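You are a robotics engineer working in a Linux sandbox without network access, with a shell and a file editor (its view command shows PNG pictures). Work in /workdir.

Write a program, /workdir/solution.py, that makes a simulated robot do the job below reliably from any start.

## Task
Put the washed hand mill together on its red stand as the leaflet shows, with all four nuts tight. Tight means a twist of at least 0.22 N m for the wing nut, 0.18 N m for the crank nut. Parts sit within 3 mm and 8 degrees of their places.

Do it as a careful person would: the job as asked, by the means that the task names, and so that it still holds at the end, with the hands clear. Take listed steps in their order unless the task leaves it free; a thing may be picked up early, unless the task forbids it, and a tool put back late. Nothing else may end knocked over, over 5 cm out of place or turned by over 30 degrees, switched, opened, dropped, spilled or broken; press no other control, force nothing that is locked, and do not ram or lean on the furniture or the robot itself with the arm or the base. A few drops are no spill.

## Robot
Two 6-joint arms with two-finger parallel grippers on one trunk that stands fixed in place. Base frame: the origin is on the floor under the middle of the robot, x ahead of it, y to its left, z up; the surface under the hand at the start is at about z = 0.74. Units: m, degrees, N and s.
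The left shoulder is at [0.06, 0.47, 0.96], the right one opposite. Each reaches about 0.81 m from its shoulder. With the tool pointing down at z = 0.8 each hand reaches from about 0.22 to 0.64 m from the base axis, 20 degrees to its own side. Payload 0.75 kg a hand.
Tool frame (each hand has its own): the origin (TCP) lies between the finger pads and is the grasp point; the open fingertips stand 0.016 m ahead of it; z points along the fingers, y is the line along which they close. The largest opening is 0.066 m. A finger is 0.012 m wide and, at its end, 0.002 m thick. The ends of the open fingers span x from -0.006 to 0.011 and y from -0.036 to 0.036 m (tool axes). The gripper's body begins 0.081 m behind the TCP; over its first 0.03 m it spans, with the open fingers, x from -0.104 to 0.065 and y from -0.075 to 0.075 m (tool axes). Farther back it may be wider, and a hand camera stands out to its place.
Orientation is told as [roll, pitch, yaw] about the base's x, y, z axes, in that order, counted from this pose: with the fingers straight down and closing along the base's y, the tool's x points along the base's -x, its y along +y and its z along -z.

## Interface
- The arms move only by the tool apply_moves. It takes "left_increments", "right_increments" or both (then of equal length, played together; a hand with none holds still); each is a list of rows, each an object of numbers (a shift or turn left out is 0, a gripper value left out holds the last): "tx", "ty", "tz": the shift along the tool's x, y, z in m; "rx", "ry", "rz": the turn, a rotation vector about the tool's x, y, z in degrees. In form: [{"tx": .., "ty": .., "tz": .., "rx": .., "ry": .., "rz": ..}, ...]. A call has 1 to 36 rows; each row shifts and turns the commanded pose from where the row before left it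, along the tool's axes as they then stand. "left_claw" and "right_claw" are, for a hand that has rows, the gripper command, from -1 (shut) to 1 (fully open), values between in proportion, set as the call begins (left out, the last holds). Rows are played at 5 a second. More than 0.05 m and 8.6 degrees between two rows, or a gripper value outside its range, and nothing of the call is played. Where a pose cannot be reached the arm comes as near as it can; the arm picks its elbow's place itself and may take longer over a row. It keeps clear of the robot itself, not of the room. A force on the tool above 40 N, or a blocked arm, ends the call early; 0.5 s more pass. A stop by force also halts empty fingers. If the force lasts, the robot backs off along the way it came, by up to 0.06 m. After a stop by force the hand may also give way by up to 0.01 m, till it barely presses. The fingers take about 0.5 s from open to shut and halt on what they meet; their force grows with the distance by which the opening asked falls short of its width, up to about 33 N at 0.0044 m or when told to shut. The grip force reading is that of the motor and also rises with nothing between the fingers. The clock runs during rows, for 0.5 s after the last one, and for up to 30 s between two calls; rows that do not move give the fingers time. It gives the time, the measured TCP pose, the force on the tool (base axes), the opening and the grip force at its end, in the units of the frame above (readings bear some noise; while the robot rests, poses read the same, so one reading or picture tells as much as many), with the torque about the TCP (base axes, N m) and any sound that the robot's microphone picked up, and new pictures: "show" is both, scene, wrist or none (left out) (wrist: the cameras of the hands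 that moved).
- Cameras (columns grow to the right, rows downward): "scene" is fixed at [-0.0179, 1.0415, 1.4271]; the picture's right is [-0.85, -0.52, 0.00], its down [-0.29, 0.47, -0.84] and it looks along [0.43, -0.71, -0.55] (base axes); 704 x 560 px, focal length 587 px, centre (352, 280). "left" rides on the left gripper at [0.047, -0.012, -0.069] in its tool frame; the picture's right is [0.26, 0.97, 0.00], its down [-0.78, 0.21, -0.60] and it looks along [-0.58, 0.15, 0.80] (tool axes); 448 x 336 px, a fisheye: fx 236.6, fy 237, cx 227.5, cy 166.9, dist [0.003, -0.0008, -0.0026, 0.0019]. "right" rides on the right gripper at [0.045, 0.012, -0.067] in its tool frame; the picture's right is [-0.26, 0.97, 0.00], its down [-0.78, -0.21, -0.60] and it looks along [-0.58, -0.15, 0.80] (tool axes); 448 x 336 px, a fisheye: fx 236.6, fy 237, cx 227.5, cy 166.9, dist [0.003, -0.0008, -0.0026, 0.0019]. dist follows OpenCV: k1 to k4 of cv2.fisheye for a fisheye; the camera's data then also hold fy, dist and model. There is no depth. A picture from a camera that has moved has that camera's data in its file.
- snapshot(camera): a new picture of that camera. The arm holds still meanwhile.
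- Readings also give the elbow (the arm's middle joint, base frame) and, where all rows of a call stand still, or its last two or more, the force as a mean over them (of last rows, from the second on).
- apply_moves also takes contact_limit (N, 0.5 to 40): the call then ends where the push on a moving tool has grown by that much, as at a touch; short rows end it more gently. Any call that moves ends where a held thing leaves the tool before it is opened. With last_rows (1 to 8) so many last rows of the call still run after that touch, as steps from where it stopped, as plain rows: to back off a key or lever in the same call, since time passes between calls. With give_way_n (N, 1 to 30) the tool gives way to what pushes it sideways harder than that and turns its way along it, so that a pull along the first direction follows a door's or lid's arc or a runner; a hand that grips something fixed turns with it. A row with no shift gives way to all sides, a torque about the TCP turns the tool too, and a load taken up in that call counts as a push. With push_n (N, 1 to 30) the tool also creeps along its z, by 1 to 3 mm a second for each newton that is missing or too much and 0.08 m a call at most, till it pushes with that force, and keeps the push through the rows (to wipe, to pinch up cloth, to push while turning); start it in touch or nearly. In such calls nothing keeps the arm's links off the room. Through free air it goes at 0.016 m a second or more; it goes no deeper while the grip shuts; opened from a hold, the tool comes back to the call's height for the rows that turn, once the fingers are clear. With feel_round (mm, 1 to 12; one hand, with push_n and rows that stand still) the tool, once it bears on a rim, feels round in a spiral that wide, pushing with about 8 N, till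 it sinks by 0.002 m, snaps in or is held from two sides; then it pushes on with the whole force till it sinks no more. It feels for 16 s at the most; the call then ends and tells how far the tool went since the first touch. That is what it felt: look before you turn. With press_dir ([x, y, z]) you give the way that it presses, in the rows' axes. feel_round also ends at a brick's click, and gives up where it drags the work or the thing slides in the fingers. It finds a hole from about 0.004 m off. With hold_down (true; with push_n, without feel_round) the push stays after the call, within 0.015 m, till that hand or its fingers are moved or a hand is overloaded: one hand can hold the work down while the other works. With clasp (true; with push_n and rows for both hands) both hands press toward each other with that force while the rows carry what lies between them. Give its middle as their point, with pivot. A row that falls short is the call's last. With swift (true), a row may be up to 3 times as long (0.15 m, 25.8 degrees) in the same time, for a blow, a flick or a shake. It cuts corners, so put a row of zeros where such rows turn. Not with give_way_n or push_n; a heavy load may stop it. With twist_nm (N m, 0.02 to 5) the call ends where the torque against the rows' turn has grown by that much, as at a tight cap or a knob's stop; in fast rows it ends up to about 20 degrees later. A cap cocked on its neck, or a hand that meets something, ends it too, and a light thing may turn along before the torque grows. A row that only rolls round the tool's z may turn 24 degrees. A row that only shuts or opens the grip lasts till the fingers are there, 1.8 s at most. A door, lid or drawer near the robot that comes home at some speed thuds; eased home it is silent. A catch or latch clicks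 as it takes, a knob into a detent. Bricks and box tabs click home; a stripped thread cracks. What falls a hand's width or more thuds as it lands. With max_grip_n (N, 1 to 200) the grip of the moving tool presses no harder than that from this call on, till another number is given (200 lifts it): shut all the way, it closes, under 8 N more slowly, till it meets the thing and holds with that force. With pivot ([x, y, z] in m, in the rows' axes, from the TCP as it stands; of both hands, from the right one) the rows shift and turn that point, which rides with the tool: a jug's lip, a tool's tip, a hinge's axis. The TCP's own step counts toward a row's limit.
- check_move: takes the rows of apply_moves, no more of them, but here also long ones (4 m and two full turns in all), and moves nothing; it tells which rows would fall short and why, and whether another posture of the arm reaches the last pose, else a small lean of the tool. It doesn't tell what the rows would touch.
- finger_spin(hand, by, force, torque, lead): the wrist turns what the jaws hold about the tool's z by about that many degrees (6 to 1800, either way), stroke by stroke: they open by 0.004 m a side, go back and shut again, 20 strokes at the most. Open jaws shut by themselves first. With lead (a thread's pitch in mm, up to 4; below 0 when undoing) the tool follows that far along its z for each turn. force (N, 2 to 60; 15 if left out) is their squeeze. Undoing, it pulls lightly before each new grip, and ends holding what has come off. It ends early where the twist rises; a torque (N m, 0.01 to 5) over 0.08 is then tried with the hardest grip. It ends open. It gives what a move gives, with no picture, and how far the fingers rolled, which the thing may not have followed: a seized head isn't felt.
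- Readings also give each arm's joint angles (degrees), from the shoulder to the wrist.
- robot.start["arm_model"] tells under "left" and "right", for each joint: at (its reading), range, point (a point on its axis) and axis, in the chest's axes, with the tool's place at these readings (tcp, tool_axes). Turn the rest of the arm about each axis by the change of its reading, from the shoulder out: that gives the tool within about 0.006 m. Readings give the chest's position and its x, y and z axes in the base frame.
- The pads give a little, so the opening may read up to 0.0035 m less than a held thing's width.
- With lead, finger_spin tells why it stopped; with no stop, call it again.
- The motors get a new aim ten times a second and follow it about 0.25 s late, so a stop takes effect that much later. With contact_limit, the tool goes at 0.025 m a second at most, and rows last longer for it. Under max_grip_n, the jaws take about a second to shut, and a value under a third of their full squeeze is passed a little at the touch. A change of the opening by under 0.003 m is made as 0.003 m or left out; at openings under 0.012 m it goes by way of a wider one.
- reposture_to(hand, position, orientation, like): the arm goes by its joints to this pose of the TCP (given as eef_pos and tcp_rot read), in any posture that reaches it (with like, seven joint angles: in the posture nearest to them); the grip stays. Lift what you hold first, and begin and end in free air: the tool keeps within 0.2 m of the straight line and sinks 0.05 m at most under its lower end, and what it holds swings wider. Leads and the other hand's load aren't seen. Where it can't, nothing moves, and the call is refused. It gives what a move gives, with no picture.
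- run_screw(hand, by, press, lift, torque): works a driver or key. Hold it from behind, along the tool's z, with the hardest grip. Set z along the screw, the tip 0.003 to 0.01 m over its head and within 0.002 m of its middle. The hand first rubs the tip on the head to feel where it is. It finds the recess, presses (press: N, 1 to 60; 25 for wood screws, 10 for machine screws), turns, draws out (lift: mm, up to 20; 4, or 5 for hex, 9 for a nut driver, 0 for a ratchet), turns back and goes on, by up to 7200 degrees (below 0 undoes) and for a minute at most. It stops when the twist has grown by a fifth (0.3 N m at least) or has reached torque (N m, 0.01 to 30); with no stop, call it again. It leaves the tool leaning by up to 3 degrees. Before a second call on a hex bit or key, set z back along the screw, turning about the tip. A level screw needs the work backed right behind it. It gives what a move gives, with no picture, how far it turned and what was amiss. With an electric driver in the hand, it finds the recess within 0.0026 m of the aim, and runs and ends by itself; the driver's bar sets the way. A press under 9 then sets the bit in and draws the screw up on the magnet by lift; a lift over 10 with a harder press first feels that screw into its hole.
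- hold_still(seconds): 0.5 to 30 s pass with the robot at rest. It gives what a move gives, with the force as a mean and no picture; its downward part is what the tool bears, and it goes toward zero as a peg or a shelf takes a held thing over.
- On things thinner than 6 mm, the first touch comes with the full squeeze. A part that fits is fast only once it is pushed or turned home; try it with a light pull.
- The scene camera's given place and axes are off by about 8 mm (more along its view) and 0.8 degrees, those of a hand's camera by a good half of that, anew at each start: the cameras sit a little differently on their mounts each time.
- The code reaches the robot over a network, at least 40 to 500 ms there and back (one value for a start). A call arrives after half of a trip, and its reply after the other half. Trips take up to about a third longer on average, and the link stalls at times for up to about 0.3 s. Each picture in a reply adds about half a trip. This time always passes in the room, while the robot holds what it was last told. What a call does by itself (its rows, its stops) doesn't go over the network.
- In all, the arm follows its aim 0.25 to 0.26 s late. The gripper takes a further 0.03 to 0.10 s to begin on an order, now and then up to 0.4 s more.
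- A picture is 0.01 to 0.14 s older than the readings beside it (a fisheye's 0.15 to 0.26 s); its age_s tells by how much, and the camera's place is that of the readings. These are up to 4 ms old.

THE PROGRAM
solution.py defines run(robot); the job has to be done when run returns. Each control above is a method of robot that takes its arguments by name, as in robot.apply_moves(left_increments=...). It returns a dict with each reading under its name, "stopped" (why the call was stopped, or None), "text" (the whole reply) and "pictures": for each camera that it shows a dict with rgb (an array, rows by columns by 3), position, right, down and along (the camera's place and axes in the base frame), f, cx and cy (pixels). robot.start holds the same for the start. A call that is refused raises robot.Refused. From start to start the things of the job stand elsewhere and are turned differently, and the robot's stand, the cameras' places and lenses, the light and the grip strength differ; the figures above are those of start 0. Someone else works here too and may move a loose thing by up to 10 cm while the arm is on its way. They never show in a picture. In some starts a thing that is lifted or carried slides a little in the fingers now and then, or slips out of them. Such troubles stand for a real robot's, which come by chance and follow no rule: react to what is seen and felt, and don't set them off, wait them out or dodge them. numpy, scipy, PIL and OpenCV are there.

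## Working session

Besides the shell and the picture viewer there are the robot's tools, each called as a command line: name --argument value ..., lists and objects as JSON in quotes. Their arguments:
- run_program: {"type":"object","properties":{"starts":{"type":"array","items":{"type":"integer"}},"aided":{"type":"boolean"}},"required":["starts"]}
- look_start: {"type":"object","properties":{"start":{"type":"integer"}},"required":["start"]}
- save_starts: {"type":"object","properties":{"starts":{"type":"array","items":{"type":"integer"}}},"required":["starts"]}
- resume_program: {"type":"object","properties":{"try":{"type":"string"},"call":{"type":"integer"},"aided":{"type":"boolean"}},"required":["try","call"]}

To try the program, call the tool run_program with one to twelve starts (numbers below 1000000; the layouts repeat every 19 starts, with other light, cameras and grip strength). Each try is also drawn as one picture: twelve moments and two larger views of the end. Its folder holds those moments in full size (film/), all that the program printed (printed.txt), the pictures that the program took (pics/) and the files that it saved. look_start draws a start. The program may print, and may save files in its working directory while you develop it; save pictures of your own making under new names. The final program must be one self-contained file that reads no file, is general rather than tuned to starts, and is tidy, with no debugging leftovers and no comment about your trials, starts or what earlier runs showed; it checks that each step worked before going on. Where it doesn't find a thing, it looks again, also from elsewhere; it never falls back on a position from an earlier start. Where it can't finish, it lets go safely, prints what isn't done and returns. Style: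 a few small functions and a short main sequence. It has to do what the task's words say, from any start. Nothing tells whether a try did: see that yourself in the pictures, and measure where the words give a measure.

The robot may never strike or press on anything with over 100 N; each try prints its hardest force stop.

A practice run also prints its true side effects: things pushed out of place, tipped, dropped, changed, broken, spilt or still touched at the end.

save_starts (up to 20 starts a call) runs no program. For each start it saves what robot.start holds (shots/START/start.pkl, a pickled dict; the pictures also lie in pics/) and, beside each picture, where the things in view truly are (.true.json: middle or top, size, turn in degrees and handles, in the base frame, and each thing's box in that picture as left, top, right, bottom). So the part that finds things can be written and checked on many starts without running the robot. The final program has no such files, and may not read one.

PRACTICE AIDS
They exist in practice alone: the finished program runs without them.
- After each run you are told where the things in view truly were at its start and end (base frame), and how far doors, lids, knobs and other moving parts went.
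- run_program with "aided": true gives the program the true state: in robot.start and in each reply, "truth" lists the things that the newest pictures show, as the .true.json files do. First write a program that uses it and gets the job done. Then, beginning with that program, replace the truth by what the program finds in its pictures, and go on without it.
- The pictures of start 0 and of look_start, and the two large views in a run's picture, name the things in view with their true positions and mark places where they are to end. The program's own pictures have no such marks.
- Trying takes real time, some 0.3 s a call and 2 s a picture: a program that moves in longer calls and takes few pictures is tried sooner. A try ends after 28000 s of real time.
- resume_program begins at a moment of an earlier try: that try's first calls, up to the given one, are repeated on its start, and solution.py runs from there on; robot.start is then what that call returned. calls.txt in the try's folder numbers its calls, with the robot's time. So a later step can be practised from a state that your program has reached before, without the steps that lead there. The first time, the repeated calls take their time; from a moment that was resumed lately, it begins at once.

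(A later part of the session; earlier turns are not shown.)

```bash
cd /workdir && cat src/a_geometry.py src/b_arm.py src/c_view.py
```

```text
"""Assembles the hand mill on its stand.

The arms first calibrate themselves on the grain of the table. Every part is then found and measured by
fitting the edges of its model to the hand cameras' pictures: on the table, in the fingers and in its place.
Poses are 4 x 4 matrices in the base frame, in metres; the models are drawn in millimetres.
"""
import itertools
from collections import namedtuple
from contextlib import contextmanager, suppress
from functools import lru_cache
from operator import itemgetter

import cv2
import numpy as np
from numpy.linalg import inv, norm
from scipy.spatial.transform import Rotation

TABLE = 0.74
MM = 0.001
DEG = np.pi / 180
UP = np.array([0.0, 0.0, 1.0])
cheapest = itemgetter(0)


class Trouble(Exception):
    """A step did not work as planned."""


class Blocked(Trouble):
    """A move was not begun because something is in its way."""


class Missing(Exception):
    """Something that the job needs cannot be found."""


# ---------------------------------------------------------------- poses

def shift(x=0.0, y=0.0, z=0.0):
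    pose = np.eye(4)
    pose[:3, 3] = x, y, z
    return pose


def turn(angle, axis=2):
    """A turn about the x, y or z axis, or one for each of many angles."""
    i, j = (axis + 1) % 3, (axis + 2) % 3
    pose = np.zeros(np.shape(angle) + (4, 4))
    pose[..., axis, axis] = pose[..., 3, 3] = 1
    pose[..., i, i] = pose[..., j, j] = np.cos(angle)
    pose[..., j, i] = np.sin(angle)
    pose[..., i, j] = -pose[..., j, i]
    return pose


def motion(step):
    """The pose of a shift and a rotation vector."""
    pose = shift(*step[:3])
    pose[:3, :3] = cv2.Rodrigues(np.array(step[3:], float))[0]
    return pose


def between(start, end):
    """The shift and rotation vector from one pose to another, in the axes of the first."""
    step = inv(start) @ end
    return np.r_[step[:3, 3], Rotation.from_matrix(step[:3, :3]).as_rotvec()]


def carry(pose, points):
    return np.asarray(points) @ pose[:3, :3].T + pose[:3, 3]


def heading(pose):
    return np.arctan2(pose[1, 0], pose[0, 0])


def lean(pose):
    return np.arccos(np.clip(pose[2, 2], -1, 1))


def wrap(angle, period=2 * np.pi):
    return (angle + period / 2) % period - period / 2


def distance(a, b):
    return norm(a[:3, 3] - b[:3, 3])


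def unit(vectors):
    return vectors / (norm(vectors, axis=-1, keepdims=True) + 1e-15)


# ---------------------------------------------------------------- arms

ELBOW, FOREARM, HAND = (0.05955, 0.0, 0.3), 0.3, 0.1997
LIMITS = np.radians([(-100, -60, 23, -110, 8, -170), (100, 69.5, 165, 110, 121, 170)])
STIFFNESS = np.array([43, 265, 227, 78, 37, 10.4])
ERROR_SPREAD = np.r_[[1.5 * DEG] * 6, [8 * MM] * 3, [0.5 * DEG] * 3, [2 * MM] * 3, [0.3 * DEG] * 2]
OPENING, TIP = 66 * MM, 16 * MM
ROLL = np.eye(6)[5]


def chain(q):
    """The tool's pose in the shoulder's frame, for one set of joint angles or for many."""
    a = np.moveaxis(q, -1, 0)
    return (turn(a[0]) @ turn(a[1], 1) @ shift(*ELBOW) @ turn(a[2], 1) @ shift(z=FOREARM)
            @ turn(a[3]) @ turn(a[4], 1) @ turn(a[5]) @ shift(z=HAND))


def unchain(pose):
    """The joint angles for tool poses in the shoulder's frame; not numbers where a pose is too far."""
    x, y, z = np.moveaxis(pose[..., :3, 3] - HAND * pose[..., :3, 2], -1, 0)
    upper, crook, pan = norm(ELBOW), np.arctan2(ELBOW[0], ELBOW[2]), np.arctan2(y, x)
    with np.errstate(invalid='ignore'):
        bend = np.arccos((x * x + y * y + z * z - upper ** 2 - FOREARM ** 2) / (2 * upper * FOREARM))
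    pitch = np.arctan2(np.hypot(x, y), z) - np.arctan2(FOREARM * np.sin(bend), upper + FOREARM * np.cos(bend))
    wrist = turn(-pitch - bend, 1) @ turn(-pan) @ pose
    return np.stack([pan, pitch - crook, bend + crook, np.arctan2(wrist[..., 1, 2], wrist[..., 0, 2]),
                     np.arccos(np.clip(wrist[..., 2, 2], -1, 1)),
                     np.arctan2(wrist[..., 2, 1], -wrist[..., 2, 0])], -1)


def lead(q, side=0):
    """How far the joints' orders must run ahead of them: against their weight, and against friction on one side."""
    tool = chain(q)
    reach = norm(tool[:2, 3] - HAND * tool[:2, 2])
    sag = np.radians([0, 3 * reach - 0.3, 0.35, -0.55 * np.sin(q[3]) * np.sin(q[4]), 0.15, 0])
    return side * np.radians([0.11, 1.6 * reach + 0.06, 0.35, 0.1, 0.14, 0.12]) - sag


def spaced(start, end, pace):
    """Postures that lead from one to another in steps of the tool of at most `pace` and 8 degrees."""
    probe = chain(np.linspace(start, end, 9))
    steps = np.array([between(a, b) for a, b in zip(probe, probe[1:])]) * 8
    count = max(norm(steps[:, :3], axis=1).max() / pace, norm(steps[:, 3:], axis=1).max() / (8 * DEG))
    return list(np.linspace(start, end, int(count) + 2)[1:])


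def claw(gap):
    return min(2 * gap / OPENING - 1, 1)


def picture_pose(picture):
    pose = shift(*picture['position'])
    pose[:3, :3] = Rotation.from_matrix(np.c_[picture['right'], picture['down'], picture['along']]).as_matrix()
    return pose


class Arm:
    """One arm. `error` holds what calibration finds: joint offsets, the camera's mount, the shoulder's place.
    `order` is the posture that the motors are believed to aim at, with a variance of `doubt` times their jitter's.
    `load` is the thing in its fingers, taken from `source` with `grip`; `grasp` is the tool's pose in the load's
    frame as it was taken or has since slipped to, and `hold` is the same as the newest picture shows it."""

    def __init__(self, robot, side):
        self.robot, self.side = robot, side
        self.outward = 1 if side == 'left' else -1
        self.shoulder = shift(0.06, 0.47 * self.outward, 0.96)
        self.error = np.zeros(len(ERROR_SPREAD))
        self.load = self.source = self.grip = self.grasp = self.hold = self.wood = None
        self.read(robot.start)
        self.order, self.doubt = self.q + lead(self.q), 3.5
        self.mount = inv(self.shoulder @ chain(self.q)) @ picture_pose(robot.start['pictures'][side])

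    def read(self, reply):
        pose = shift(*reply[self.side + '_eef_pos'])
        pose[:3, :3] = Rotation.from_euler('xyz', reply[self.side + '_tcp_rot'], degrees=True).as_matrix()
        angles = np.delete(np.radians(reply[self.side + '_joint angles']), 2)
        angles[[0, 3, 5]] *= -self.outward
        self.q = self.blend(angles, pose @ turn(np.pi, 1))
        self.gap = reply[self.side + '_finger_gap']
        self.reply = reply

    def blend(self, q, pose):
        """The joint angles that agree best with both the angles and the tool pose as read."""
        here, weight = chain(q), np.array([3, 3, 3, 1, 1, 1])
        slope = np.array([between(here, there) for there in chain(q + 1e-5 * np.eye(6))]) * weight / 1e-5
        miss = between(self.shoulder @ here, pose) * weight
        return q + np.linalg.solve(slope @ slope.T + np.eye(6), slope @ miss)

    def base(self, error):
        return self.shoulder @ motion(np.r_[error[12:], 0])

    def tool(self, q=None):
        """Where the tool truly is."""
        return self.base(self.error) @ chain((self.q if q is None else q) + self.error[:6])

    def camera(self, q, error):
        return self.base(error) @ chain(q + error[:6]) @ self.mount @ motion(error[6:12])

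    def joints(self, pose):
        return unchain(inv(self.base(self.error)) @ pose) - self.error[:6]

    def reachable(self, q):
        low, high = np.minimum(LIMITS[0], self.q - 2 * DEG), np.maximum(LIMITS[1], self.q + 2 * DEG)
        return np.all((q > low) & (q < high), axis=-1)

    def bearing(self, point):
        return np.arctan2(point[1] - self.shoulder[1, 3], point[0] - self.shoulder[0, 3])

    def call(self, orders, rest=0, claw=None, **options):
        """Plays joint orders as rows, then some rows at rest."""
        poses = chain(np.array([self.order, *orders]))
        steps = [between(a, b) / np.repeat([1, DEG], 3) for a, b in zip(poses, poses[1:])] + [np.zeros(6)] * rest
        rows = [dict(zip(('tx', 'ty', 'tz', 'rx', 'ry', 'rz'), step.tolist())) for step in steps]
        if claw is not None:
            options[self.side + '_claw'] = float(claw)
        self.order = orders[-1] if len(orders) else self.order
        for first in range(0, len(rows), 36):
            wanted = {k: v for k, v in options.items() if k != 'show' or first + 36 >= len(rows)}
            self.read(self.robot.apply_moves(**{self.side + '_increments': rows[first:first + 36]}, **wanted))
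            if self.reply['stopped'] or 'out of reach' in self.reply['text']:
                self.order, self.doubt = self.q + lead(self.q), 3.5
                raise Trouble(f"the {self.side} arm was stopped ({self.reply['stopped'] or 'out of reach'})")

    def follow(self, path, pace=40 * MM, rest=1, free=True, **options):
        """Goes through joint postures, with at most `pace` a row. In free air it learns from its miss."""
        orders, last, side = [self.order], self.q, np.zeros(6)
        for q in path:
            side, before = np.where(abs(q - last) > 0.03 * DEG, np.sign(q - last), side), side
            if any(side != before):
                orders += spaced(orders[-1], last + lead(last, side), 40 * MM)
            orders, last = orders + spaced(orders[-1], q + lead(q, side), pace), q
        self.doubt += (0.2 + 0.3 * abs(last - self.q)[:5].max()) ** 2
        self.call(orders[1:], rest, **options)
        if free:
            gain = self.doubt / (self.doubt + np.where(side, 1, 3))
            self.order, self.doubt = self.order + gain * (self.q - last), self.doubt * (1 - gain)

    def glide(self, pose, pace=6 * MM, **options):
        """Goes to a pose along a straight line."""
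        here = self.tool()
        step = between(here, pose)
        count = int(max(norm(step[:3]) / (10 * MM), norm(step[3:]) / (6 * DEG))) + 1
        path = self.joints(np.array([here @ motion(step * (k + 1) / count) for k in range(count)]))
        if not self.reachable(path).all():
            raise Trouble(f'the {self.side} arm cannot reach that far')
        self.follow(path, pace, **options)

    def settle(self, pose, level, upright, tries=5):
        """Goes to a pose until the fingertips are within these distances of their place."""
        for _ in range(tries):
            miss = carry(self.tool(), TIP * UP) - carry(pose, TIP * UP)
            if norm(miss[:2]) < level and abs(miss[2]) < upright:
                return
            self.glide(pose)

    def roll(self, angle, pace=20 * DEG, **options):
        """Turns the last joint alone."""
        self.call(np.linspace(self.order, self.order + angle * ROLL, int(abs(angle) / pace) + 2)[1:], **options)

    @contextmanager
    def pressing(self, force):
        """Lets the soft joints press with a force on what the fingers hold."""
        levers = (self.tool(self.q + 1e-5 * np.eye(6)) - self.tool())[:, :3, 3] / 1e-5
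        offset, shares = levers @ force / STIFFNESS, np.array([[0.3], [0.7], [1.0]])
        self.call(self.order + shares * offset)
        yield
        self.call(self.order - shares * offset)

    def twist(self):
        """The torque against a forward roll."""
        return -self.tool()[:3, 2] @ self.reply[self.side + '_moment']

    def open(self, gap):
        self.call([], 2, claw=claw(gap))

    def holds(self, grip):
        """Whether the fingers are held apart by something as wide as the grip."""
        return max(grip.width - 5 * MM, 0.5 * MM) < self.gap < grip.width + 3 * MM

    def shut(self, grip):
        self.call([], 3, claw=-1, max_grip_n=grip.squeeze)
        return self.holds(grip)

    def look(self):
        self.call([], 1, show='wrist')
        return View(self)


# ---------------------------------------------------------------- pictures and calibration

class View:
    """The newest picture of an arm's fisheye camera."""

    def __init__(self, arm):
        picture = arm.reply['pictures'][arm.side]
        self.arm, self.gap, self.rgb = arm, arm.gap, np.ascontiguousarray(picture['rgb'][..., :3], np.uint8)
        self.focal = np.array([picture['f'], picture['fy']])
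        self.centre = np.array([picture['cx'], picture['cy']])
        self.bend = np.r_[np.array(picture['dist'])[::-1], 1]
        self.q = arm.blend(arm.q, picture_pose(picture) @ inv(arm.mount))
        self.pose = arm.camera(self.q, arm.error)

    @property
    def eye(self):
        return self.pose[:3, 3]

    @property
    def fingers(self):
        return fingers(self.arm.tool(self.q), self.gap)

    @property
    @lru_cache(12)
    def gradients(self):
        smooth = cv2.GaussianBlur(self.rgb.astype(np.float32), (0, 0), 0.6)
        return [cv2.Scharr(smooth, -1, *axis).astype(np.int16) for axis in ((1, 0), (0, 1))]

    @property
    @lru_cache(12)
    def colours(self):
        """The picture's colours against the table's, and a last channel that is 0 where the fingers are."""
        rows, columns = np.indices(self.rgb.shape[:2])
        clear = (np.hypot(columns - self.centre[0], rows - self.centre[1]) < 1.05 * self.focal[0]).astype(np.uint8)
        for finger in self.fingers:
            cv2.fillConvexPoly(clear, cv2.convexHull(self.project(finger.skin).astype(np.int32)), 0)
        colours = chroma(self.rgb) - self.arm.wood
        colours[(self.rgb[..., 0] > 240) & (colours[..., 1] > -0.17)] = 0
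        return np.dstack([colours, cv2.erode(clear, np.ones((7, 7), np.uint8))])

    def shows(self, points, blockers=()):
        """Which points lie within the picture with nothing in front of them."""
        pixels = self.project(points)
        shown = np.all((pixels > 4) & (pixels < np.array(self.rgb.shape[1::-1]) - 5), axis=-1)
        shown &= norm(pixels - self.centre, axis=-1) < 1.05 * self.focal[0]
        for thing in blockers:
            shown[shown] = ~thing.hides(self.eye, points[shown])
        return shown

    def project(self, points):
        local = (points - self.eye) @ self.pose[:3, :3]
        aside = np.hypot(local[..., 0], local[..., 1]) + 1e-12
        angle = np.minimum(np.arctan2(aside, local[..., 2]), 1.4)
        scale = angle * np.polyval(self.bend, angle * angle) / aside
        return self.centre + self.focal * local[..., :2] * scale[..., None]

    def sample(self, image, pixels, outside=0):
        """The image's values at these pixels."""
        spots = pixels.reshape(-1, pixels.shape[-2], 2).astype(np.float32)
        values = cv2.remap(image, spots, None, cv2.INTER_LINEAR, borderValue=[outside] * 4)
        return values.reshape(pixels.shape[:-1] + image.shape[2:])


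def chroma(rgb):
    """Logarithms of red over green, of green over blue and of the brightness."""
    level = np.log(cv2.GaussianBlur(rgb.astype(np.float32), (0, 0), 0.8) + 6)
    return np.dstack([level[..., 0] - level[..., 1], level[..., 1] - level[..., 2], level.mean(2)])


def wood_colour(views):
    """The table's colour, with its hue taken from where the pictures are not washed out."""
    points = np.mgrid[0.32:0.62:0.005, -0.3:0.6:0.005, TABLE:1].reshape(3, -1).T
    rgb = np.vstack([view.rgb[tuple(view.project(points[view.shows(points)]).astype(int).T[::-1])] for view in views])
    level = np.log(rgb + 6.0)
    hue, brightness = -np.diff(level), level.mean(1)
    wooden = (brightness > 4.5) & np.all(abs(hue - (0.15, 0.4)) < 0.2, axis=1)
    unclipped = wooden & (rgb[:, 0] <= max(np.percentile(rgb[wooden, 0], 8), 218))
    return np.array([*np.median(hue[unclipped], axis=0), np.median(brightness[wooden])])


def grain_map(view):
    """The table's grain as seen from above in 1 mm cells: the map, where it is valid, and its first cell."""
    colour = chroma(view.rgb) - view.arm.wood
    bare = (abs(colour[..., 0]) < 0.12) & (abs(colour[..., 1]) < 0.2) & (colour[..., 2] > -0.9)
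    bare = cv2.erode(bare.astype(np.uint8), np.ones((5, 5), np.uint8)).astype(np.float32)
    first = np.round(view.eye[:2] / MM).astype(int) - 300
    points = np.dstack([*((np.mgrid[:600, :600] + first[:, None, None]) * MM), np.full((600, 600), TABLE)])
    pixels = view.project(points)
    valid = view.sample(bare, pixels) > 0.99
    valid &= norm(points - view.eye, axis=2) ** 2 / (view.eye[2] - TABLE) < 2.8 * MM * view.focal[0]
    weight = valid.astype(np.float32)
    grey = view.sample(np.log(view.rgb[..., 1:].mean(2, dtype=np.float32) + 8), pixels) * weight
    fine, broad = [cv2.GaussianBlur(grey, (0, 0), s) / (cv2.GaussianBlur(weight, (0, 0), s) + 1e-4) for s in (1, 6)]
    return ((fine - broad) * weight).astype(np.float16), cv2.blur(weight, (41, 41)) > 0.88, first


def match_grain(one, other, radius, half=20):
    """Patches of grain found in both maps: their two places and how sharply they are fixed."""
    cells = np.argwhere(one[1][::24, ::24]) * 24
    theirs = cells + one[2] - other[2]
    inside = (np.minimum(cells - half, theirs - half - radius).min(1) >= 0)
    inside &= np.maximum(cells + half, theirs + half + radius).max(1) < 600
    for (i, j), (k, m) in zip(cells[inside], theirs[inside]):
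        if not other[1][k, m]:
            continue
        patch = one[0][i - half:i + half + 1, j - half:j + half + 1]
        area = other[0][k - half - radius:k + half + radius + 1, m - half - radius:m + half + radius + 1]
        score = cv2.matchTemplate(area.astype(np.float32), patch.astype(np.float32), cv2.TM_CCOEFF_NORMED)
        y, x = np.unravel_index(score.argmax(), score.shape)
        if score[y, x] < 0.7 or min(y, x) < 1 or max(y, x) >= 2 * radius:
            continue
        s = score[y - 1:y + 2, x - 1:x + 2]
        skew = (s[0, 2] + s[2, 0] - s[0, 0] - s[2, 2]) / 4
        curve = np.array([[2 * s[1, 1] - s[0, 1] - s[2, 1], skew], [skew, 2 * s[1, 1] - s[1, 0] - s[1, 2]]])
        sharp, axes = np.linalg.eigh(curve)
        if sharp[0] > 1e-4:
            fine = np.clip(np.linalg.solve(curve, [s[2, 1] - s[0, 1], s[1, 2] - s[1, 0]]) / 2, -1, 1)
            there = other[2] + (k + y - radius, m + x - radius) + fine
            yield (one[2] + (i, j)) * MM, there * MM, (axes * np.sqrt(sharp / 0.1)).T


def grain_ties(views, radius):
    """For pairs of overlapping views: the rays of the second to shared patches, and matrices that turn the
    first one's lines of sight to these patches into misses, in units of their accuracy."""
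    maps = [grain_map(view) for view in views]
    areas = [set(map(tuple, (np.argwhere(m[1][::20, ::20]) * 20 + m[2]) // 20)) for m in maps]
    ties = []
    for i, view in enumerate(views):
        partners = sorted(set(range(len(views))) - {i}, key=lambda j: -len(areas[i] & areas[j]))
        for j in partners[:4] + [j for j in partners[4:] if views[j].arm is not view.arm][:2]:
            found = list(match_grain(maps[i], maps[j], radius))
            if found:
                mine, theirs, sharp = map(np.array, zip(*found))
                mine, theirs = [np.c_[p, np.full(len(p), TABLE)] - v.eye for p, v in ((mine, view), (theirs, views[j]))]
                flatten = np.dstack([np.tile(np.eye(2), (len(mine), 1, 1)), -mine[:, :2] / mine[:, 2:]])
                gauge = sharp @ flatten @ view.pose[:3, :3] * norm(mine, axis=1)[:, None, None] / (0.3 * MM)
                ties.append((np.full(len(mine), i), np.full(len(mine), j), theirs @ views[j].pose[:3, :3], gauge))
    if not ties:
        raise Trouble("the table's grain cannot be made out")
    return [np.concatenate(column) for column in zip(*ties)]


def calibrate(arms, views, radii=(45, 30, 10, 5)):
    """Finds the arms' errors that make the table's grain agree between all views."""
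    def misses(errors):
        errors = dict(zip(arms, errors.reshape(len(arms), -1)))
        poses = np.array([view.arm.camera(view.q, errors[view.arm]) for view in views])
        a, b = poses[first], poses[second]
        sight = np.einsum('nij,nj->ni', b[:, :3, :3], rays)
        points = b[:, :3, 3] + sight * (TABLE - b[:, 2:3, 3]) / sight[:, 2:]
        return np.einsum('nij,nj->ni', gauge, unit(np.einsum('nji,nj->ni', a[:, :3, :3], points - a[:, :3, 3])))

    for arm in arms:
        arm.wood = wood_colour([view for view in views if view.arm is arm])
    errors = np.concatenate([arm.error for arm in arms])
    prior = np.tile(ERROR_SPREAD, len(arms)) ** -2
    for radius in radii:
        first, second, rays, gauge = grain_ties(views, radius)
        miss = misses(errors)
        slope = np.array([(misses(errors + step) - miss).ravel() for step in 1e-6 * np.eye(len(errors))]) / 1e-6
        for scale in np.geomspace(2 * radius, 1.2, 20):
            size = (miss ** 2).sum(1) / scale ** 2
            weighted = slope * np.repeat(1 / (1 + size) / (1 + size / 9), 2) / max(1, scale / 3) ** 2
            errors = errors - np.linalg.solve(weighted @ slope.T + np.diag(prior), weighted @ miss.ravel() + prior * errors)
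            miss = misses(errors)
        for arm, error in zip(arms, errors.reshape(len(arms), -1)):
            arm.error = error
        for view in views:
            view.pose = view.arm.camera(view.q, view.arm.error)
    return np.median(norm(miss, axis=1))
```

```bash
cd /workdir && cat src/d_shape.py src/e_models.py src/f_fit.py src/g_find.py
```

```text
# ---------------------------------------------------------------- shapes

def lathe(*profile, at=(0, 0), count=36):
    """A solid of rings (radius, z). A third number makes a ring a hexagon, with that radius to its flats."""
    angle = np.arange(count) * 2 * np.pi / count
    radii = [r / np.cos(angle % (60 * DEG) - 30 * DEG) if hexagon else r for r, _, *hexagon in profile]
    return np.array([np.c_[at[0] + r * np.cos(angle), at[1] + r * np.sin(angle), np.full(count, ring[1])]
                     for r, ring in zip(radii, profile)])


def loft(sections):
    """A solid through convex sections, closed at both ends."""
    sections = np.array(sections, float)
    ends = np.broadcast_to(sections.mean(1, keepdims=True), sections.shape)
    return np.concatenate([ends[:1], sections, ends[-1:]])


def slab(outline, half):
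    return loft([[(x, y, z) for x, z in outline] for y in (-half, half)])


def box(x0, x1, half, z0, z1):
    return slab([(x0, z0), (x1, z0), (x1, z1), (x0, z1)], half)


def around(solid, *degrees):
    return [carry(turn(angle * DEG), solid) for angle in degrees]


def fractions(count):
    return (np.arange(count) + 0.5) / count


class Shape:
    """Solids as triangles, as samples of their edges and as points all over their skin."""

    def __init__(self, *solids, step=2 * MM):
        quads, edges = [], []
        for a in solids:
            b = np.roll(a, -1, 1)
            c, d = np.roll(b, -1, 0), np.roll(a, -1, 0)
            normal = np.cross(c - a, d - b)
            outward = np.sign((normal * a).sum())
            normal = unit(normal) * outward
            quads.append(np.stack([a, b, c, d][::int(outward)], 2).reshape(-1, 4, 3) * MM)
            edges += [np.stack([a * MM, end * MM, normal, np.roll(normal, 1, axis)], 2).reshape(-1, 4, 3)
                      for axis, end in enumerate((b, d))]
        quads, edges = np.concatenate(quads), np.concatenate(edges)
        self.triangles = np.concatenate([quads[:, :3], quads[:, [0, 2, 3]]])
        self.skin = np.vstack([self.sprinkle(*quad, 0.8 * step) for quad in quads])
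        self.centre = np.average(self.triangles.sum(1) / 4, 0, np.linalg.det(self.triangles))
        self.radius = norm(self.skin - self.centre, axis=1).max()
        start, end, left, right = edges.transpose(1, 0, 2)
        length, bend = norm(end - start, axis=1), (left * right).sum(1)
        real = (bend < 0.9999) & (length > 0.2 * MM) & (norm(left, axis=1) * norm(right, axis=1) > 0.5)
        counts = np.maximum(np.round(length / step), 1).astype(int) * real
        which = np.repeat(np.arange(len(edges)), counts)
        self.points = start[which] + np.concatenate([fractions(n) for n in counts if n])[:, None] * (end - start)[which]
        self.tangents, self.sides, self.sharp = unit(end - start)[which], edges[which, 2:], bend[which] < 0.8
        self.weights = np.minimum(length[which] / counts[which] / step, 1)

    @staticmethod
    def sprinkle(a, b, c, d, step):
        u = fractions(int(np.ceil(max(norm(b - a), norm(c - d)) / step)))[:, None, None]
        v = fractions(int(np.ceil(max(norm(d - a), norm(c - b)) / step)))[:, None]
        return ((a + u * (b - a)) * (1 - v) + (d + u * (c - d)) * v).reshape(-1, 3)

    def hides(self, eye, points):
        """Which of the points it hides from an eye; all in its own frame."""
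        sight, hidden = points - eye, np.zeros(len(points), bool)
        along = np.clip(sight @ (self.centre - eye) / (sight * sight).sum(1), 0, 1)
        near = np.flatnonzero(norm(eye + along[:, None] * sight - self.centre, axis=1) < self.radius)
        if len(near):
            corners = self.triangles - eye
            duals = np.cross(np.roll(corners, -1, 1), np.roll(corners, -2, 1))
            volume = (duals[:, 0] * corners[:, 0]).sum(1)
            duals = (duals[volume < -1e-13] / volume[volume < -1e-13, None, None]).transpose(1, 0, 2)
            for some in np.array_split(near, len(near) // 200 + 1):
                shares = duals.astype(np.float32) @ sight[some].T.astype(np.float32)
                behind = shares.sum(0) > 1 + 0.5 * MM / norm(sight[some], axis=1)
                hidden[some] = ((shares.min(0) > 0.001) & behind).any(0)
        return hidden

    def outline(self, eye):
        """The edge samples on its silhouette and on creases that face the eye."""
        facing = ((eye - self.points)[:, None] * self.sides).sum(2) > 0
        return np.flatnonzero((facing[:, 0] != facing[:, 1]) | (self.sharp & facing[:, 0]))


class Thing:
    """A model at a pose."""

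    def __init__(self, name, pose):
        self.name, self.shape, self.pose = name, SHAPES[name], pose

    @property
    def centre(self):
        return carry(self.pose, self.shape.centre)

    @property
    def skin(self):
        return carry(self.pose, self.shape.skin)

    def hides(self, eye, points):
        back = inv(self.pose)
        return self.shape.hides(carry(back, eye), carry(back, points))


# ---------------------------------------------------------------- the mill and the gripper

POST = 82
WING = [(7.4, 2.1), (17.8, 9), (19.3, 19.5), (18, 22), (10.7, 22), (6.7, 10.5)]
CHUTE = slab([(-100, 28), (-52, 47), (-52, 61), (-100, 42.5)], 1)
FINGER = loft([[(x0, y0, z), (x1, y0, z), (x1, y1, z), (x0, y1, z)] for x0, x1, y0, y1, z in [
    (-3, 8, 0, 2, 16), (-24, 28, 4.5, 22, -42), (-24, 28, 5, 26, -52), (-16, 20, 6, 28, -57), (-16, 20, 7, 30, -75)]])
SHAPES = {
    'finger': Shape(FINGER, step=4 * MM),
    'thumb': Shape(FINGER * (1, -1, 1), step=4 * MM),
    'stand': Shape(lathe((13, 0), (102, 0), (102, 8), (64, 8), (64, 44), (51.5, 44), (51.5, 50), (13, 50), count=72),
                   *around(lathe((0, 8), (11.5, 8), (11.5, 60), (4, 60), (4, 114), (0, 114), at=(POST, 0), count=18),
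                           0, 120, 240),
                   *around(lathe((0, 8), (6.2, 8), (6.2, 13), (0, 13), at=(86, 0), count=12), 60, 150, 210, 300),
                   slab([(-100, 28), (-52, 47), (-52, 49), (-100, 30)], 16.5), CHUTE + (0, 17.5, 0), CHUTE - (0, 17.5, 0)),
    'block': Shape(box(-23, 77, 22, 0, 30), lathe((13, 29), (13.1, 29), (13.1, 30.1), (13, 30.1), at=(52, 0)),
                   box(-44.3, -23, 11, 0, 3), box(77, 98.3, 11, 0, 3)),
    'bush': Shape(lathe((7.45, 0), (11.7, 0), (11.7, 18), (17, 18), (17, 28), (7.45, 28))),
    'shaft': Shape(lathe((0, 0), (6.4, 0), (6.4, 26), (14, 26), (14, 29), (7.5, 29, 6), (7.5, 139, 6), (4.7, 139, 6),
                         (4.7, 151, 6), (4, 151), (4, 163), (0, 163))),
    'sweeper': Shape(lathe((8.7, 11, 6), (16, 11), (16, 23), (8.7, 23, 6)),
                     *around(box(20, 49, 2, 0, 16), 30, 150, 270), *around(box(15, 21, 2, 12, 15.9), 30, 150, 270)),
    'round plate': Shape(lathe((8.9, 0, 6), (48, 0), (48, 7.3), (15.6, 7.3), (15.6, 18), (8.9, 18, 6), count=48)),
    'auger': Shape(lathe((8.5, 0, 6), (15, 0), (15, 40), (8.5, 40, 6))),
    'guard': Shape(loft(around(np.array([(54, 0, 0), (58, 0, 0), (58, 0, 40), (54, 0, 40)]), *np.linspace(-157, 157, 48)))),
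    'spacer': Shape(lathe((5.1, 0), (9, 0), (9, 26), (5.1, 26))),
    'eared plate': Shape(lathe((24, 0), (50, 0), (50, 7), (29, 7), (29, 19), (24, 19), count=48),
                         *around(lathe((5.3, 0), (12, 0), (12, 7), (5.3, 7), at=(POST, 0), count=24), 0, 120, 240),
                         *around(box(48, 73, 7.7, 0, 7), 0, 120, 240)),
    'buffer': Shape(lathe((5.1, 0), (10.75, 0), (10.75, 9), (5.1, 9))),
    'wing nut': Shape(lathe((5, 0), (8.9, 0), (8.9, 12), (5, 12), count=24),
                      *around(slab(WING, 2), 0, 180), step=1.5 * MM),
    'hopper': Shape(lathe((30, 0), (33, 0), (33, 12), (56, 70), (53, 70), (30, 12), count=48)),
    'crank': Shape(lathe((5.8, 0, 6), (13, 0), (13, 13.5), (5.8, 13.5, 6)), box(11, 96, 6.7, 0, 5.5),
                   lathe((0, 5.5), (6, 5.5), (12.7, 37), (8, 58), (0, 60), at=(89.5, 0), count=24)),
    'crank nut': Shape(lathe((4.1, 0), (10.6, 0), (10.6, 5.8), (15.3, 5.8), (15.3, 18), (4.1, 18))),
}
RED, BRASS, IRON, STEEL = (0.7, 0.0, -0.8), (0.14, 0.65, -0.6), (-0.14, -0.3, -0.5), (-0.14, -0.28, -0.1)
COLOURS = {'stand': RED, 'block': STEEL, 'shaft': (-0.03, -0.05, -0.6), 'hopper': RED, 'eared plate': IRON,
           'round plate': IRON, 'guard': BRASS, 'crank': RED, 'sweeper': (-0.5, 0.1, -0.6), 'crank nut': (-0.6, -0.8, -0.3),
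           'auger': STEEL, 'bush': BRASS, 'spacer': BRASS, 'buffer': (-0.06, -0.17, -1.1), 'wing nut': STEEL}
PERIODS = {'stand': 360, 'block': 360, 'shaft': 60, 'eared plate': 120, 'round plate': 60, 'guard': 360,
           'crank': 360, 'sweeper': 120, 'auger': 60, 'wing nut': 180}


def fingers(tool, gap):
    return [Thing('finger', tool @ shift(y=gap / 2)), Thing('thumb', tool @ shift(y=-gap / 2))]


# ---------------------------------------------------------------- fitting models to pictures

def spread(x, y, z, rx, ry, rz):
    """How far a pose may be off, given in millimetres and degrees."""
    return np.array([x * MM, y * MM, z * MM, rx * DEG, ry * DEG, rz * DEG])


def visible_edges(things, view, others):
    """Points on the things' edges that a view shows, their directions and their weights."""
    samples = []
    for thing in things:
        some = thing.shape.outline(carry(inv(thing.pose), view.eye))
        samples.append(np.c_[carry(thing.pose, thing.shape.points[some]),
                             thing.shape.tangents[some] @ thing.pose[:3, :3].T, thing.shape.weights[some]])
    samples = np.vstack(samples)
    samples = samples[view.shows(samples[:, :3], [*view.fingers, *things, *others])]
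    return samples[:, :3], samples[:, 3:6], samples[:, 6]


def edge_peaks(view, pixels, normals, reach):
    """Along each normal: the distances at which the picture has an edge across it, and how clear each is."""
    steps = np.arange(-reach, reach + 0.1, 0.5)
    gx, gy = [view.sample(g, pixels[:, None] + steps[:, None] * normals[:, None]) / 32 for g in view.gradients]
    nx, ny = normals.T[..., None, None]
    strength = np.maximum(norm(gx * nx + gy * ny, axis=2) - 0.7 * norm(gx * ny - gy * nx, axis=2), 0)
    a, b, c = strength[:, :-2], strength[:, 1:-1], strength[:, 2:]
    peak = (b > a) & (b >= c)
    offsets = steps[1:-1] + peak * 0.25 * (a - c) / np.minimum(a - 2 * b + c, -1e-6)
    return offsets, peak * b * b / (b * b + 36) * np.sqrt(np.minimum(b, 40) / 20)


def edge_rows(view, points, tangents, frame, reach):
    """How the edges move across themselves in the picture as `frame` moves, and the peaks near them."""
    pixels = view.project(points)
    normals = unit(view.project(points + 0.1 * MM * tangents) - pixels)[:, ::-1] * (1, -1)
    push = ((view.project(points + 1e-5 * frame[:3, :3].T[:, None]) - pixels) * normals).sum(2).T / 1e-5
    return np.c_[push, np.cross(carry(inv(frame), points), push)], *edge_peaks(view, pixels, normals, reach)


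def fit(things, views, frame, leeway, others=(), reach=6):
    """The motion of things as one, with `leeway` in the axes of `frame`, that lays their edges on those in the
    pictures, and the share of their edges that the pictures then bear out."""
    seen = [(view, *visible_edges(things, view, others)) for view in views]
    seen = [entry for entry in seen if len(entry[1]) > 5]
    if not seen:
        return np.eye(4), 0.0
    weights, state = np.concatenate([entry[3] for entry in seen]), np.zeros(6)
    for blurs in np.geomspace(reach / 2, 0.6, 12).reshape(3, 4):
        move = frame @ motion(state) @ inv(frame)
        rows = [edge_rows(view, carry(move, points), tangents @ move[:3, :3].T, move @ frame, round(2 * blurs[0]) + 1)
                for view, points, tangents, _ in seen]
        slope, offsets, clear = map(np.concatenate, zip(*rows))
        step = np.zeros(6)
        for blur in np.repeat(blurs, 2):
            pull = clear * np.exp(-0.5 * ((offsets - (slope @ step)[:, None]) / blur) ** 2)
            total = pull.sum(1)
            trust = weights * total / (total + 0.15)
            aim = (pull * offsets).sum(1) / (total + 1e-9)
            step = np.linalg.solve(slope.T * trust @ slope + np.diag(leeway ** -2),
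                                   slope.T @ (trust * aim) - state / leeway ** 2)
        state = between(np.eye(4), motion(state) @ motion(step))
    return frame @ motion(state) @ inv(frame), trust.sum() / weights.sum()


def adjust(thing, views, leeway, others=(), reach=6):
    """Fits one thing, with `leeway` about its middle and in the base's axes."""
    move, support = fit([thing], views, shift(*thing.centre), leeway, others, reach)
    thing.pose = move @ thing.pose
    return support


# ---------------------------------------------------------------- finding things

SURE, LIKELY = 0.58, 0.4
REVERSIBLE = ('spacer', 'buffer', 'auger', 'guard')
PLAINNESS = {'block': 0.01, 'shaft': 0.01, 'stand': 0.1}
CELL, CORNER, CELLS = 2 * MM, np.array([0.1, -0.85]), (420, 950)
X, Y = np.indices(CELLS) * CELL + CORNER[:, None, None]


def cells(points):
    """The map cells that points lie over."""
    return tuple(np.clip(((points[..., i] - CORNER[i]) / CELL + 0.5).astype(int), 0, CELLS[i] - 1) for i in (0, 1))


def disc(radius):
    return cv2.getStructuringElement(cv2.MORPH_ELLIPSE, (2 * radius + 1,) * 2)


def height_map(things):
    heights = np.zeros(CELLS, np.float32)
    for thing in things:
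        skin = thing.skin
        np.maximum.at(heights, cells(skin), (skin[:, 2] - TABLE).astype(np.float32))
    return heights


def hull(mask):
    points = cv2.convexHull(np.argwhere(mask)[:, ::-1].astype(np.int32))
    return cv2.fillConvexPoly(np.zeros(CELLS, np.uint8), points, 1) > 0


def clearance(free):
    """Each cell's distance from the nearest one that is not free."""
    return cv2.distanceTransform(free.astype(np.uint8), cv2.DIST_L2, 5) * CELL


def mosaic(views, level):
    """The mean colour that the views see at each cell, at a height over the table."""
    total = np.zeros(CELLS + (4,), np.float32)
    for view in views:
        window = tuple(slice(max(c - 170, 0), min(c + 170, n)) for c, n in zip(cells(view.eye), CELLS))
        points = np.dstack([X[window], Y[window], np.full(X[window].shape, TABLE + level)])
        colour = view.sample(view.colours, view.project(points))
        weight = (colour[..., 3] > 0.99) * (view.eye[2] - TABLE) ** 3 / norm(points - view.eye, axis=2) ** 5
        total[window] += colour * weight[..., None]
    return np.where(total[..., 3:] > 0.01, total[..., :3] / (total[..., 3:] + 1e-9), np.float32(9))


def likeness(colours, name):
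    """From 0 for the table's colour or any other to 1 for that of the named thing."""
    scale = np.array([0.06, 0.08, 0.45], np.float32)
    colours, own = colours / scale, np.array(COLOURS[name], np.float32) / scale
    share = np.clip(colours @ own / (own @ own), 0, 1.5)
    stray = norm(colours - share[..., None] * own, axis=-1) / (1 + 0.1 * norm(own))
    return np.minimum(share, 1) * np.exp(-0.5 * stray ** 2)


def resting_poses(shape):
    """The ways in which a shape can lie on the table, rolled about its x axis; upright comes first."""
    poses = turn(np.arange(0, 360, 2) * DEG, 0) @ shift(*-shape.centre)
    depth = -(poses[:, 2, :3] @ shape.skin[::3].T).min(1) - poses[:, 2, 3]
    stable = [k for k in range(91) if depth[k] <= np.roll(depth, 8 - k)[:17].min()]
    return [shift(z=TABLE + depth[k]) @ poses[k] for k in [0, *(k for k in stable if k > 10)]]


def stencil(shape, pose):
    """Weights for the cells round a thing, positive on its lower faces and negative beside it, and their height."""
    reach = int(shape.radius / CELL) + 6
    top, skin = np.zeros((2 * reach + 1,) * 2, np.float32), carry(pose, shape.skin)
    np.maximum.at(top, tuple(np.round(skin[:, :2].T / CELL).astype(int) + reach), skin[:, 2] - TABLE + 1e-5)
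    level = 0.75 * np.percentile(top[top > 0], 10)
    own, body = (top > 0) & (top < level + 24 * MM), (top > 0).astype(np.uint8)
    beside = cv2.dilate(body, disc(4)) > cv2.dilate(body, disc(1))
    return (own / own.sum() - 1.1 * beside / beside.sum()).astype(np.float32), level


def nearest_views(views, point, count=6):
    views = [view for view in views if view.shows(point[None], view.fingers)[0]]
    return sorted(views, key=lambda view: norm(view.eye - point))[:count]


def leaflet_heights(views, things):
    """The heights of the leaflet, which leans back from its foot behind the stand."""
    colours, x, y = mosaic(views, 0), X - things[0].pose[0, 3], Y - things[0].pose[1, 3]
    paper = (colours[..., 1] < -0.14) & (colours[..., 2] > -0.5) & (x > 0.12) & (abs(y) < 0.5) & (height_map(things) == 0)
    paper = cv2.morphologyEx(paper.astype(np.uint8), cv2.MORPH_OPEN, disc(2))
    outlines, foot = cv2.findContours(paper, cv2.RETR_EXTERNAL, cv2.CHAIN_APPROX_SIMPLE)[0], np.zeros(CELLS, np.uint8)
    outlines = [outline for outline in outlines if cv2.arcLength(outline, True) * CELL > 0.3]
    if outlines:
        cv2.fillConvexPoly(foot, cv2.convexHull(np.vstack(outlines)), 1)
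    behind = np.maximum.accumulate(cv2.dilate(foot, np.ones((5, 31), np.uint8)), 0)
    return np.minimum(np.cumsum(behind, 0) * CELL * 1.8, 0.28).astype(np.float32)


def colour_share(thing, views, others):
    """How much of what the views show of a thing has its colour."""
    skin, shares = thing.skin[::len(thing.shape.skin) // 300], []
    for view in views:
        shown = skin[view.shows(skin, [*view.fingers, thing, *others])]
        if len(shown):
            shares += list(likeness(view.sample(view.colours, view.project(shown))[:, :3], thing.name))
    return np.mean(shares) if shares else 0.0


def weigh(thing, views, others, heights):
    """Fits a thing that may be some millimetres off, and tells how well the pictures then bear it out.
    It may tilt only where it lies on its side or over something else."""
    adjust(thing, views, spread(4, 4, 2, 0.1, 0.1, 10), others)
    loose = lean(thing.pose) % np.pi > 10 * DEG or heights[cells(thing.skin)].any()
    tilt = min(1.2 * MM / thing.shape.radius ** 2, 4) if loose else 0.02
    support = adjust(thing, views, spread(2, 2, 2, tilt, tilt, 5), others, 3)
    return support * min(colour_share(thing, views, others) / PLAINNESS.get(thing.name, 0.25), 1)


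def best_turn(thing, views, others, degrees, leeway=spread(1, 1, 0.3, 0.1, 0.1, 6)):
    """Turns a thing about its own axis to whichever of these angles the pictures bear out best."""
    trials = []
    for angle in degrees:
        turned = Thing(thing.name, thing.pose @ turn(angle * DEG))
        move, support = fit([turned], views, turned.pose, leeway, others, 4)
        trials.append((support, move @ turned.pose))
    thing.pose = max(trials, key=lambda trial: trial[0])[1]


def best_apart(found):
    """Things with their merits, best first, without those that stand in the place of a better one."""
    found = sorted(found, key=lambda entry: -entry[0])
    return [(merit, thing) for k, (merit, thing) in enumerate(found)
            if all(norm(thing.centre - better.centre) > 14 * MM for _, better in found[:k])]


class Search:
    """Looks for things in a set of views: first by their colour as seen from above, then by their edges."""

    def __init__(self, views, area):
        self.views, self.area, self.mosaics = views, area, {}

    def hints(self, name, rest, free):
        """Likely poses of a thing that lies in this way, with their scores."""
        shape = SHAPES[name]
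        level = round(stencil(shape, rest)[1] / (7 * MM))
        if level not in self.mosaics:
            self.mosaics[level] = mosaic(self.views, level * 7 * MM)
        like = likeness(self.mosaics[level], name) * free
        period = PERIODS.get(name, 1) if abs(rest[2, 2]) > 0.99 else 360
        best, yaws = np.zeros(CELLS, np.float32), np.zeros(CELLS)
        for yaw in np.arange(0, period * DEG, min(15 * DEG, 8 * MM / shape.radius)):
            score = cv2.filter2D(like, -1, stencil(shape, turn(yaw) @ rest)[0], borderType=cv2.BORDER_CONSTANT)
            yaws[score > best] = yaw
            best = np.maximum(best, score)
        peaks = map(tuple, np.argwhere((best == cv2.dilate(best, disc(5))) & (best > 0.06)))
        return [(best[c], shift(*(CORNER + np.array(c) * CELL)) @ turn(yaws[c]) @ rest) for c in peaks]

    def trials(self, name, pose, others, heights):
        """The thing fitted from a hint: as it is, turned where its colour hides its turn, and perched on something."""
        thing = Thing(name, pose)
        views = nearest_views(self.views, thing.centre)
        others = [other for other in others if norm(other.centre - thing.centre) < 0.25]
        if name == 'stand':
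            weigh(thing, views, others, heights)
            best_turn(thing, views[:3], others, range(0, 120, 10))
            best_turn(thing, views, others, (0, 120, 240))
        if name == 'auger':
            adjust(thing, views, spread(4, 4, 2, 0.1, 0.1, 10), others)
            best_turn(thing, views, others, (0, 20, 40))
        second = pose @ shift(x=54 * MM) @ turn(np.pi) if name == 'block' else shift(z=8 * MM) @ pose
        for thing in (thing, Thing(name, second)):
            merit = weigh(thing, views, others, heights)
            yield merit * np.mean(thing.skin[:, 2] - TABLE > heights[cells(thing.skin)] - 3 * MM) ** 2, thing

    def find(self, name, count, others, fallen=False):
        """Up to `count` things of one name that are not among the others, with their merits."""
        alike = [other for other in others if likeness(np.array(COLOURS[other.name]), name) > 0.4]
        heights = height_map(others)
        free = self.area & (heights < 12 * MM) & (cv2.dilate(height_map(alike), disc(2)) == 0)
        rests = resting_poses(SHAPES[name])
        rests = rests[:len(rests) - (name in REVERSIBLE)] if fallen else rests[name == 'wing nut':][:1]
        hints = sorted((hint for rest in rests for hint in self.hints(name, rest, free)), key=lambda hint: -hint[0])
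        found = []
        for _, pose in hints[:count + 30]:
            for merit, thing in self.trials(name, pose, others, heights):
                found.append((merit, thing))
                if merit > SURE:
                    break
            found = best_apart(found)
            if sum(merit > SURE for merit, _ in found) >= count and not fallen:
                break
        return [(merit, thing) for merit, thing in found[:count] if merit > LIKELY]
```

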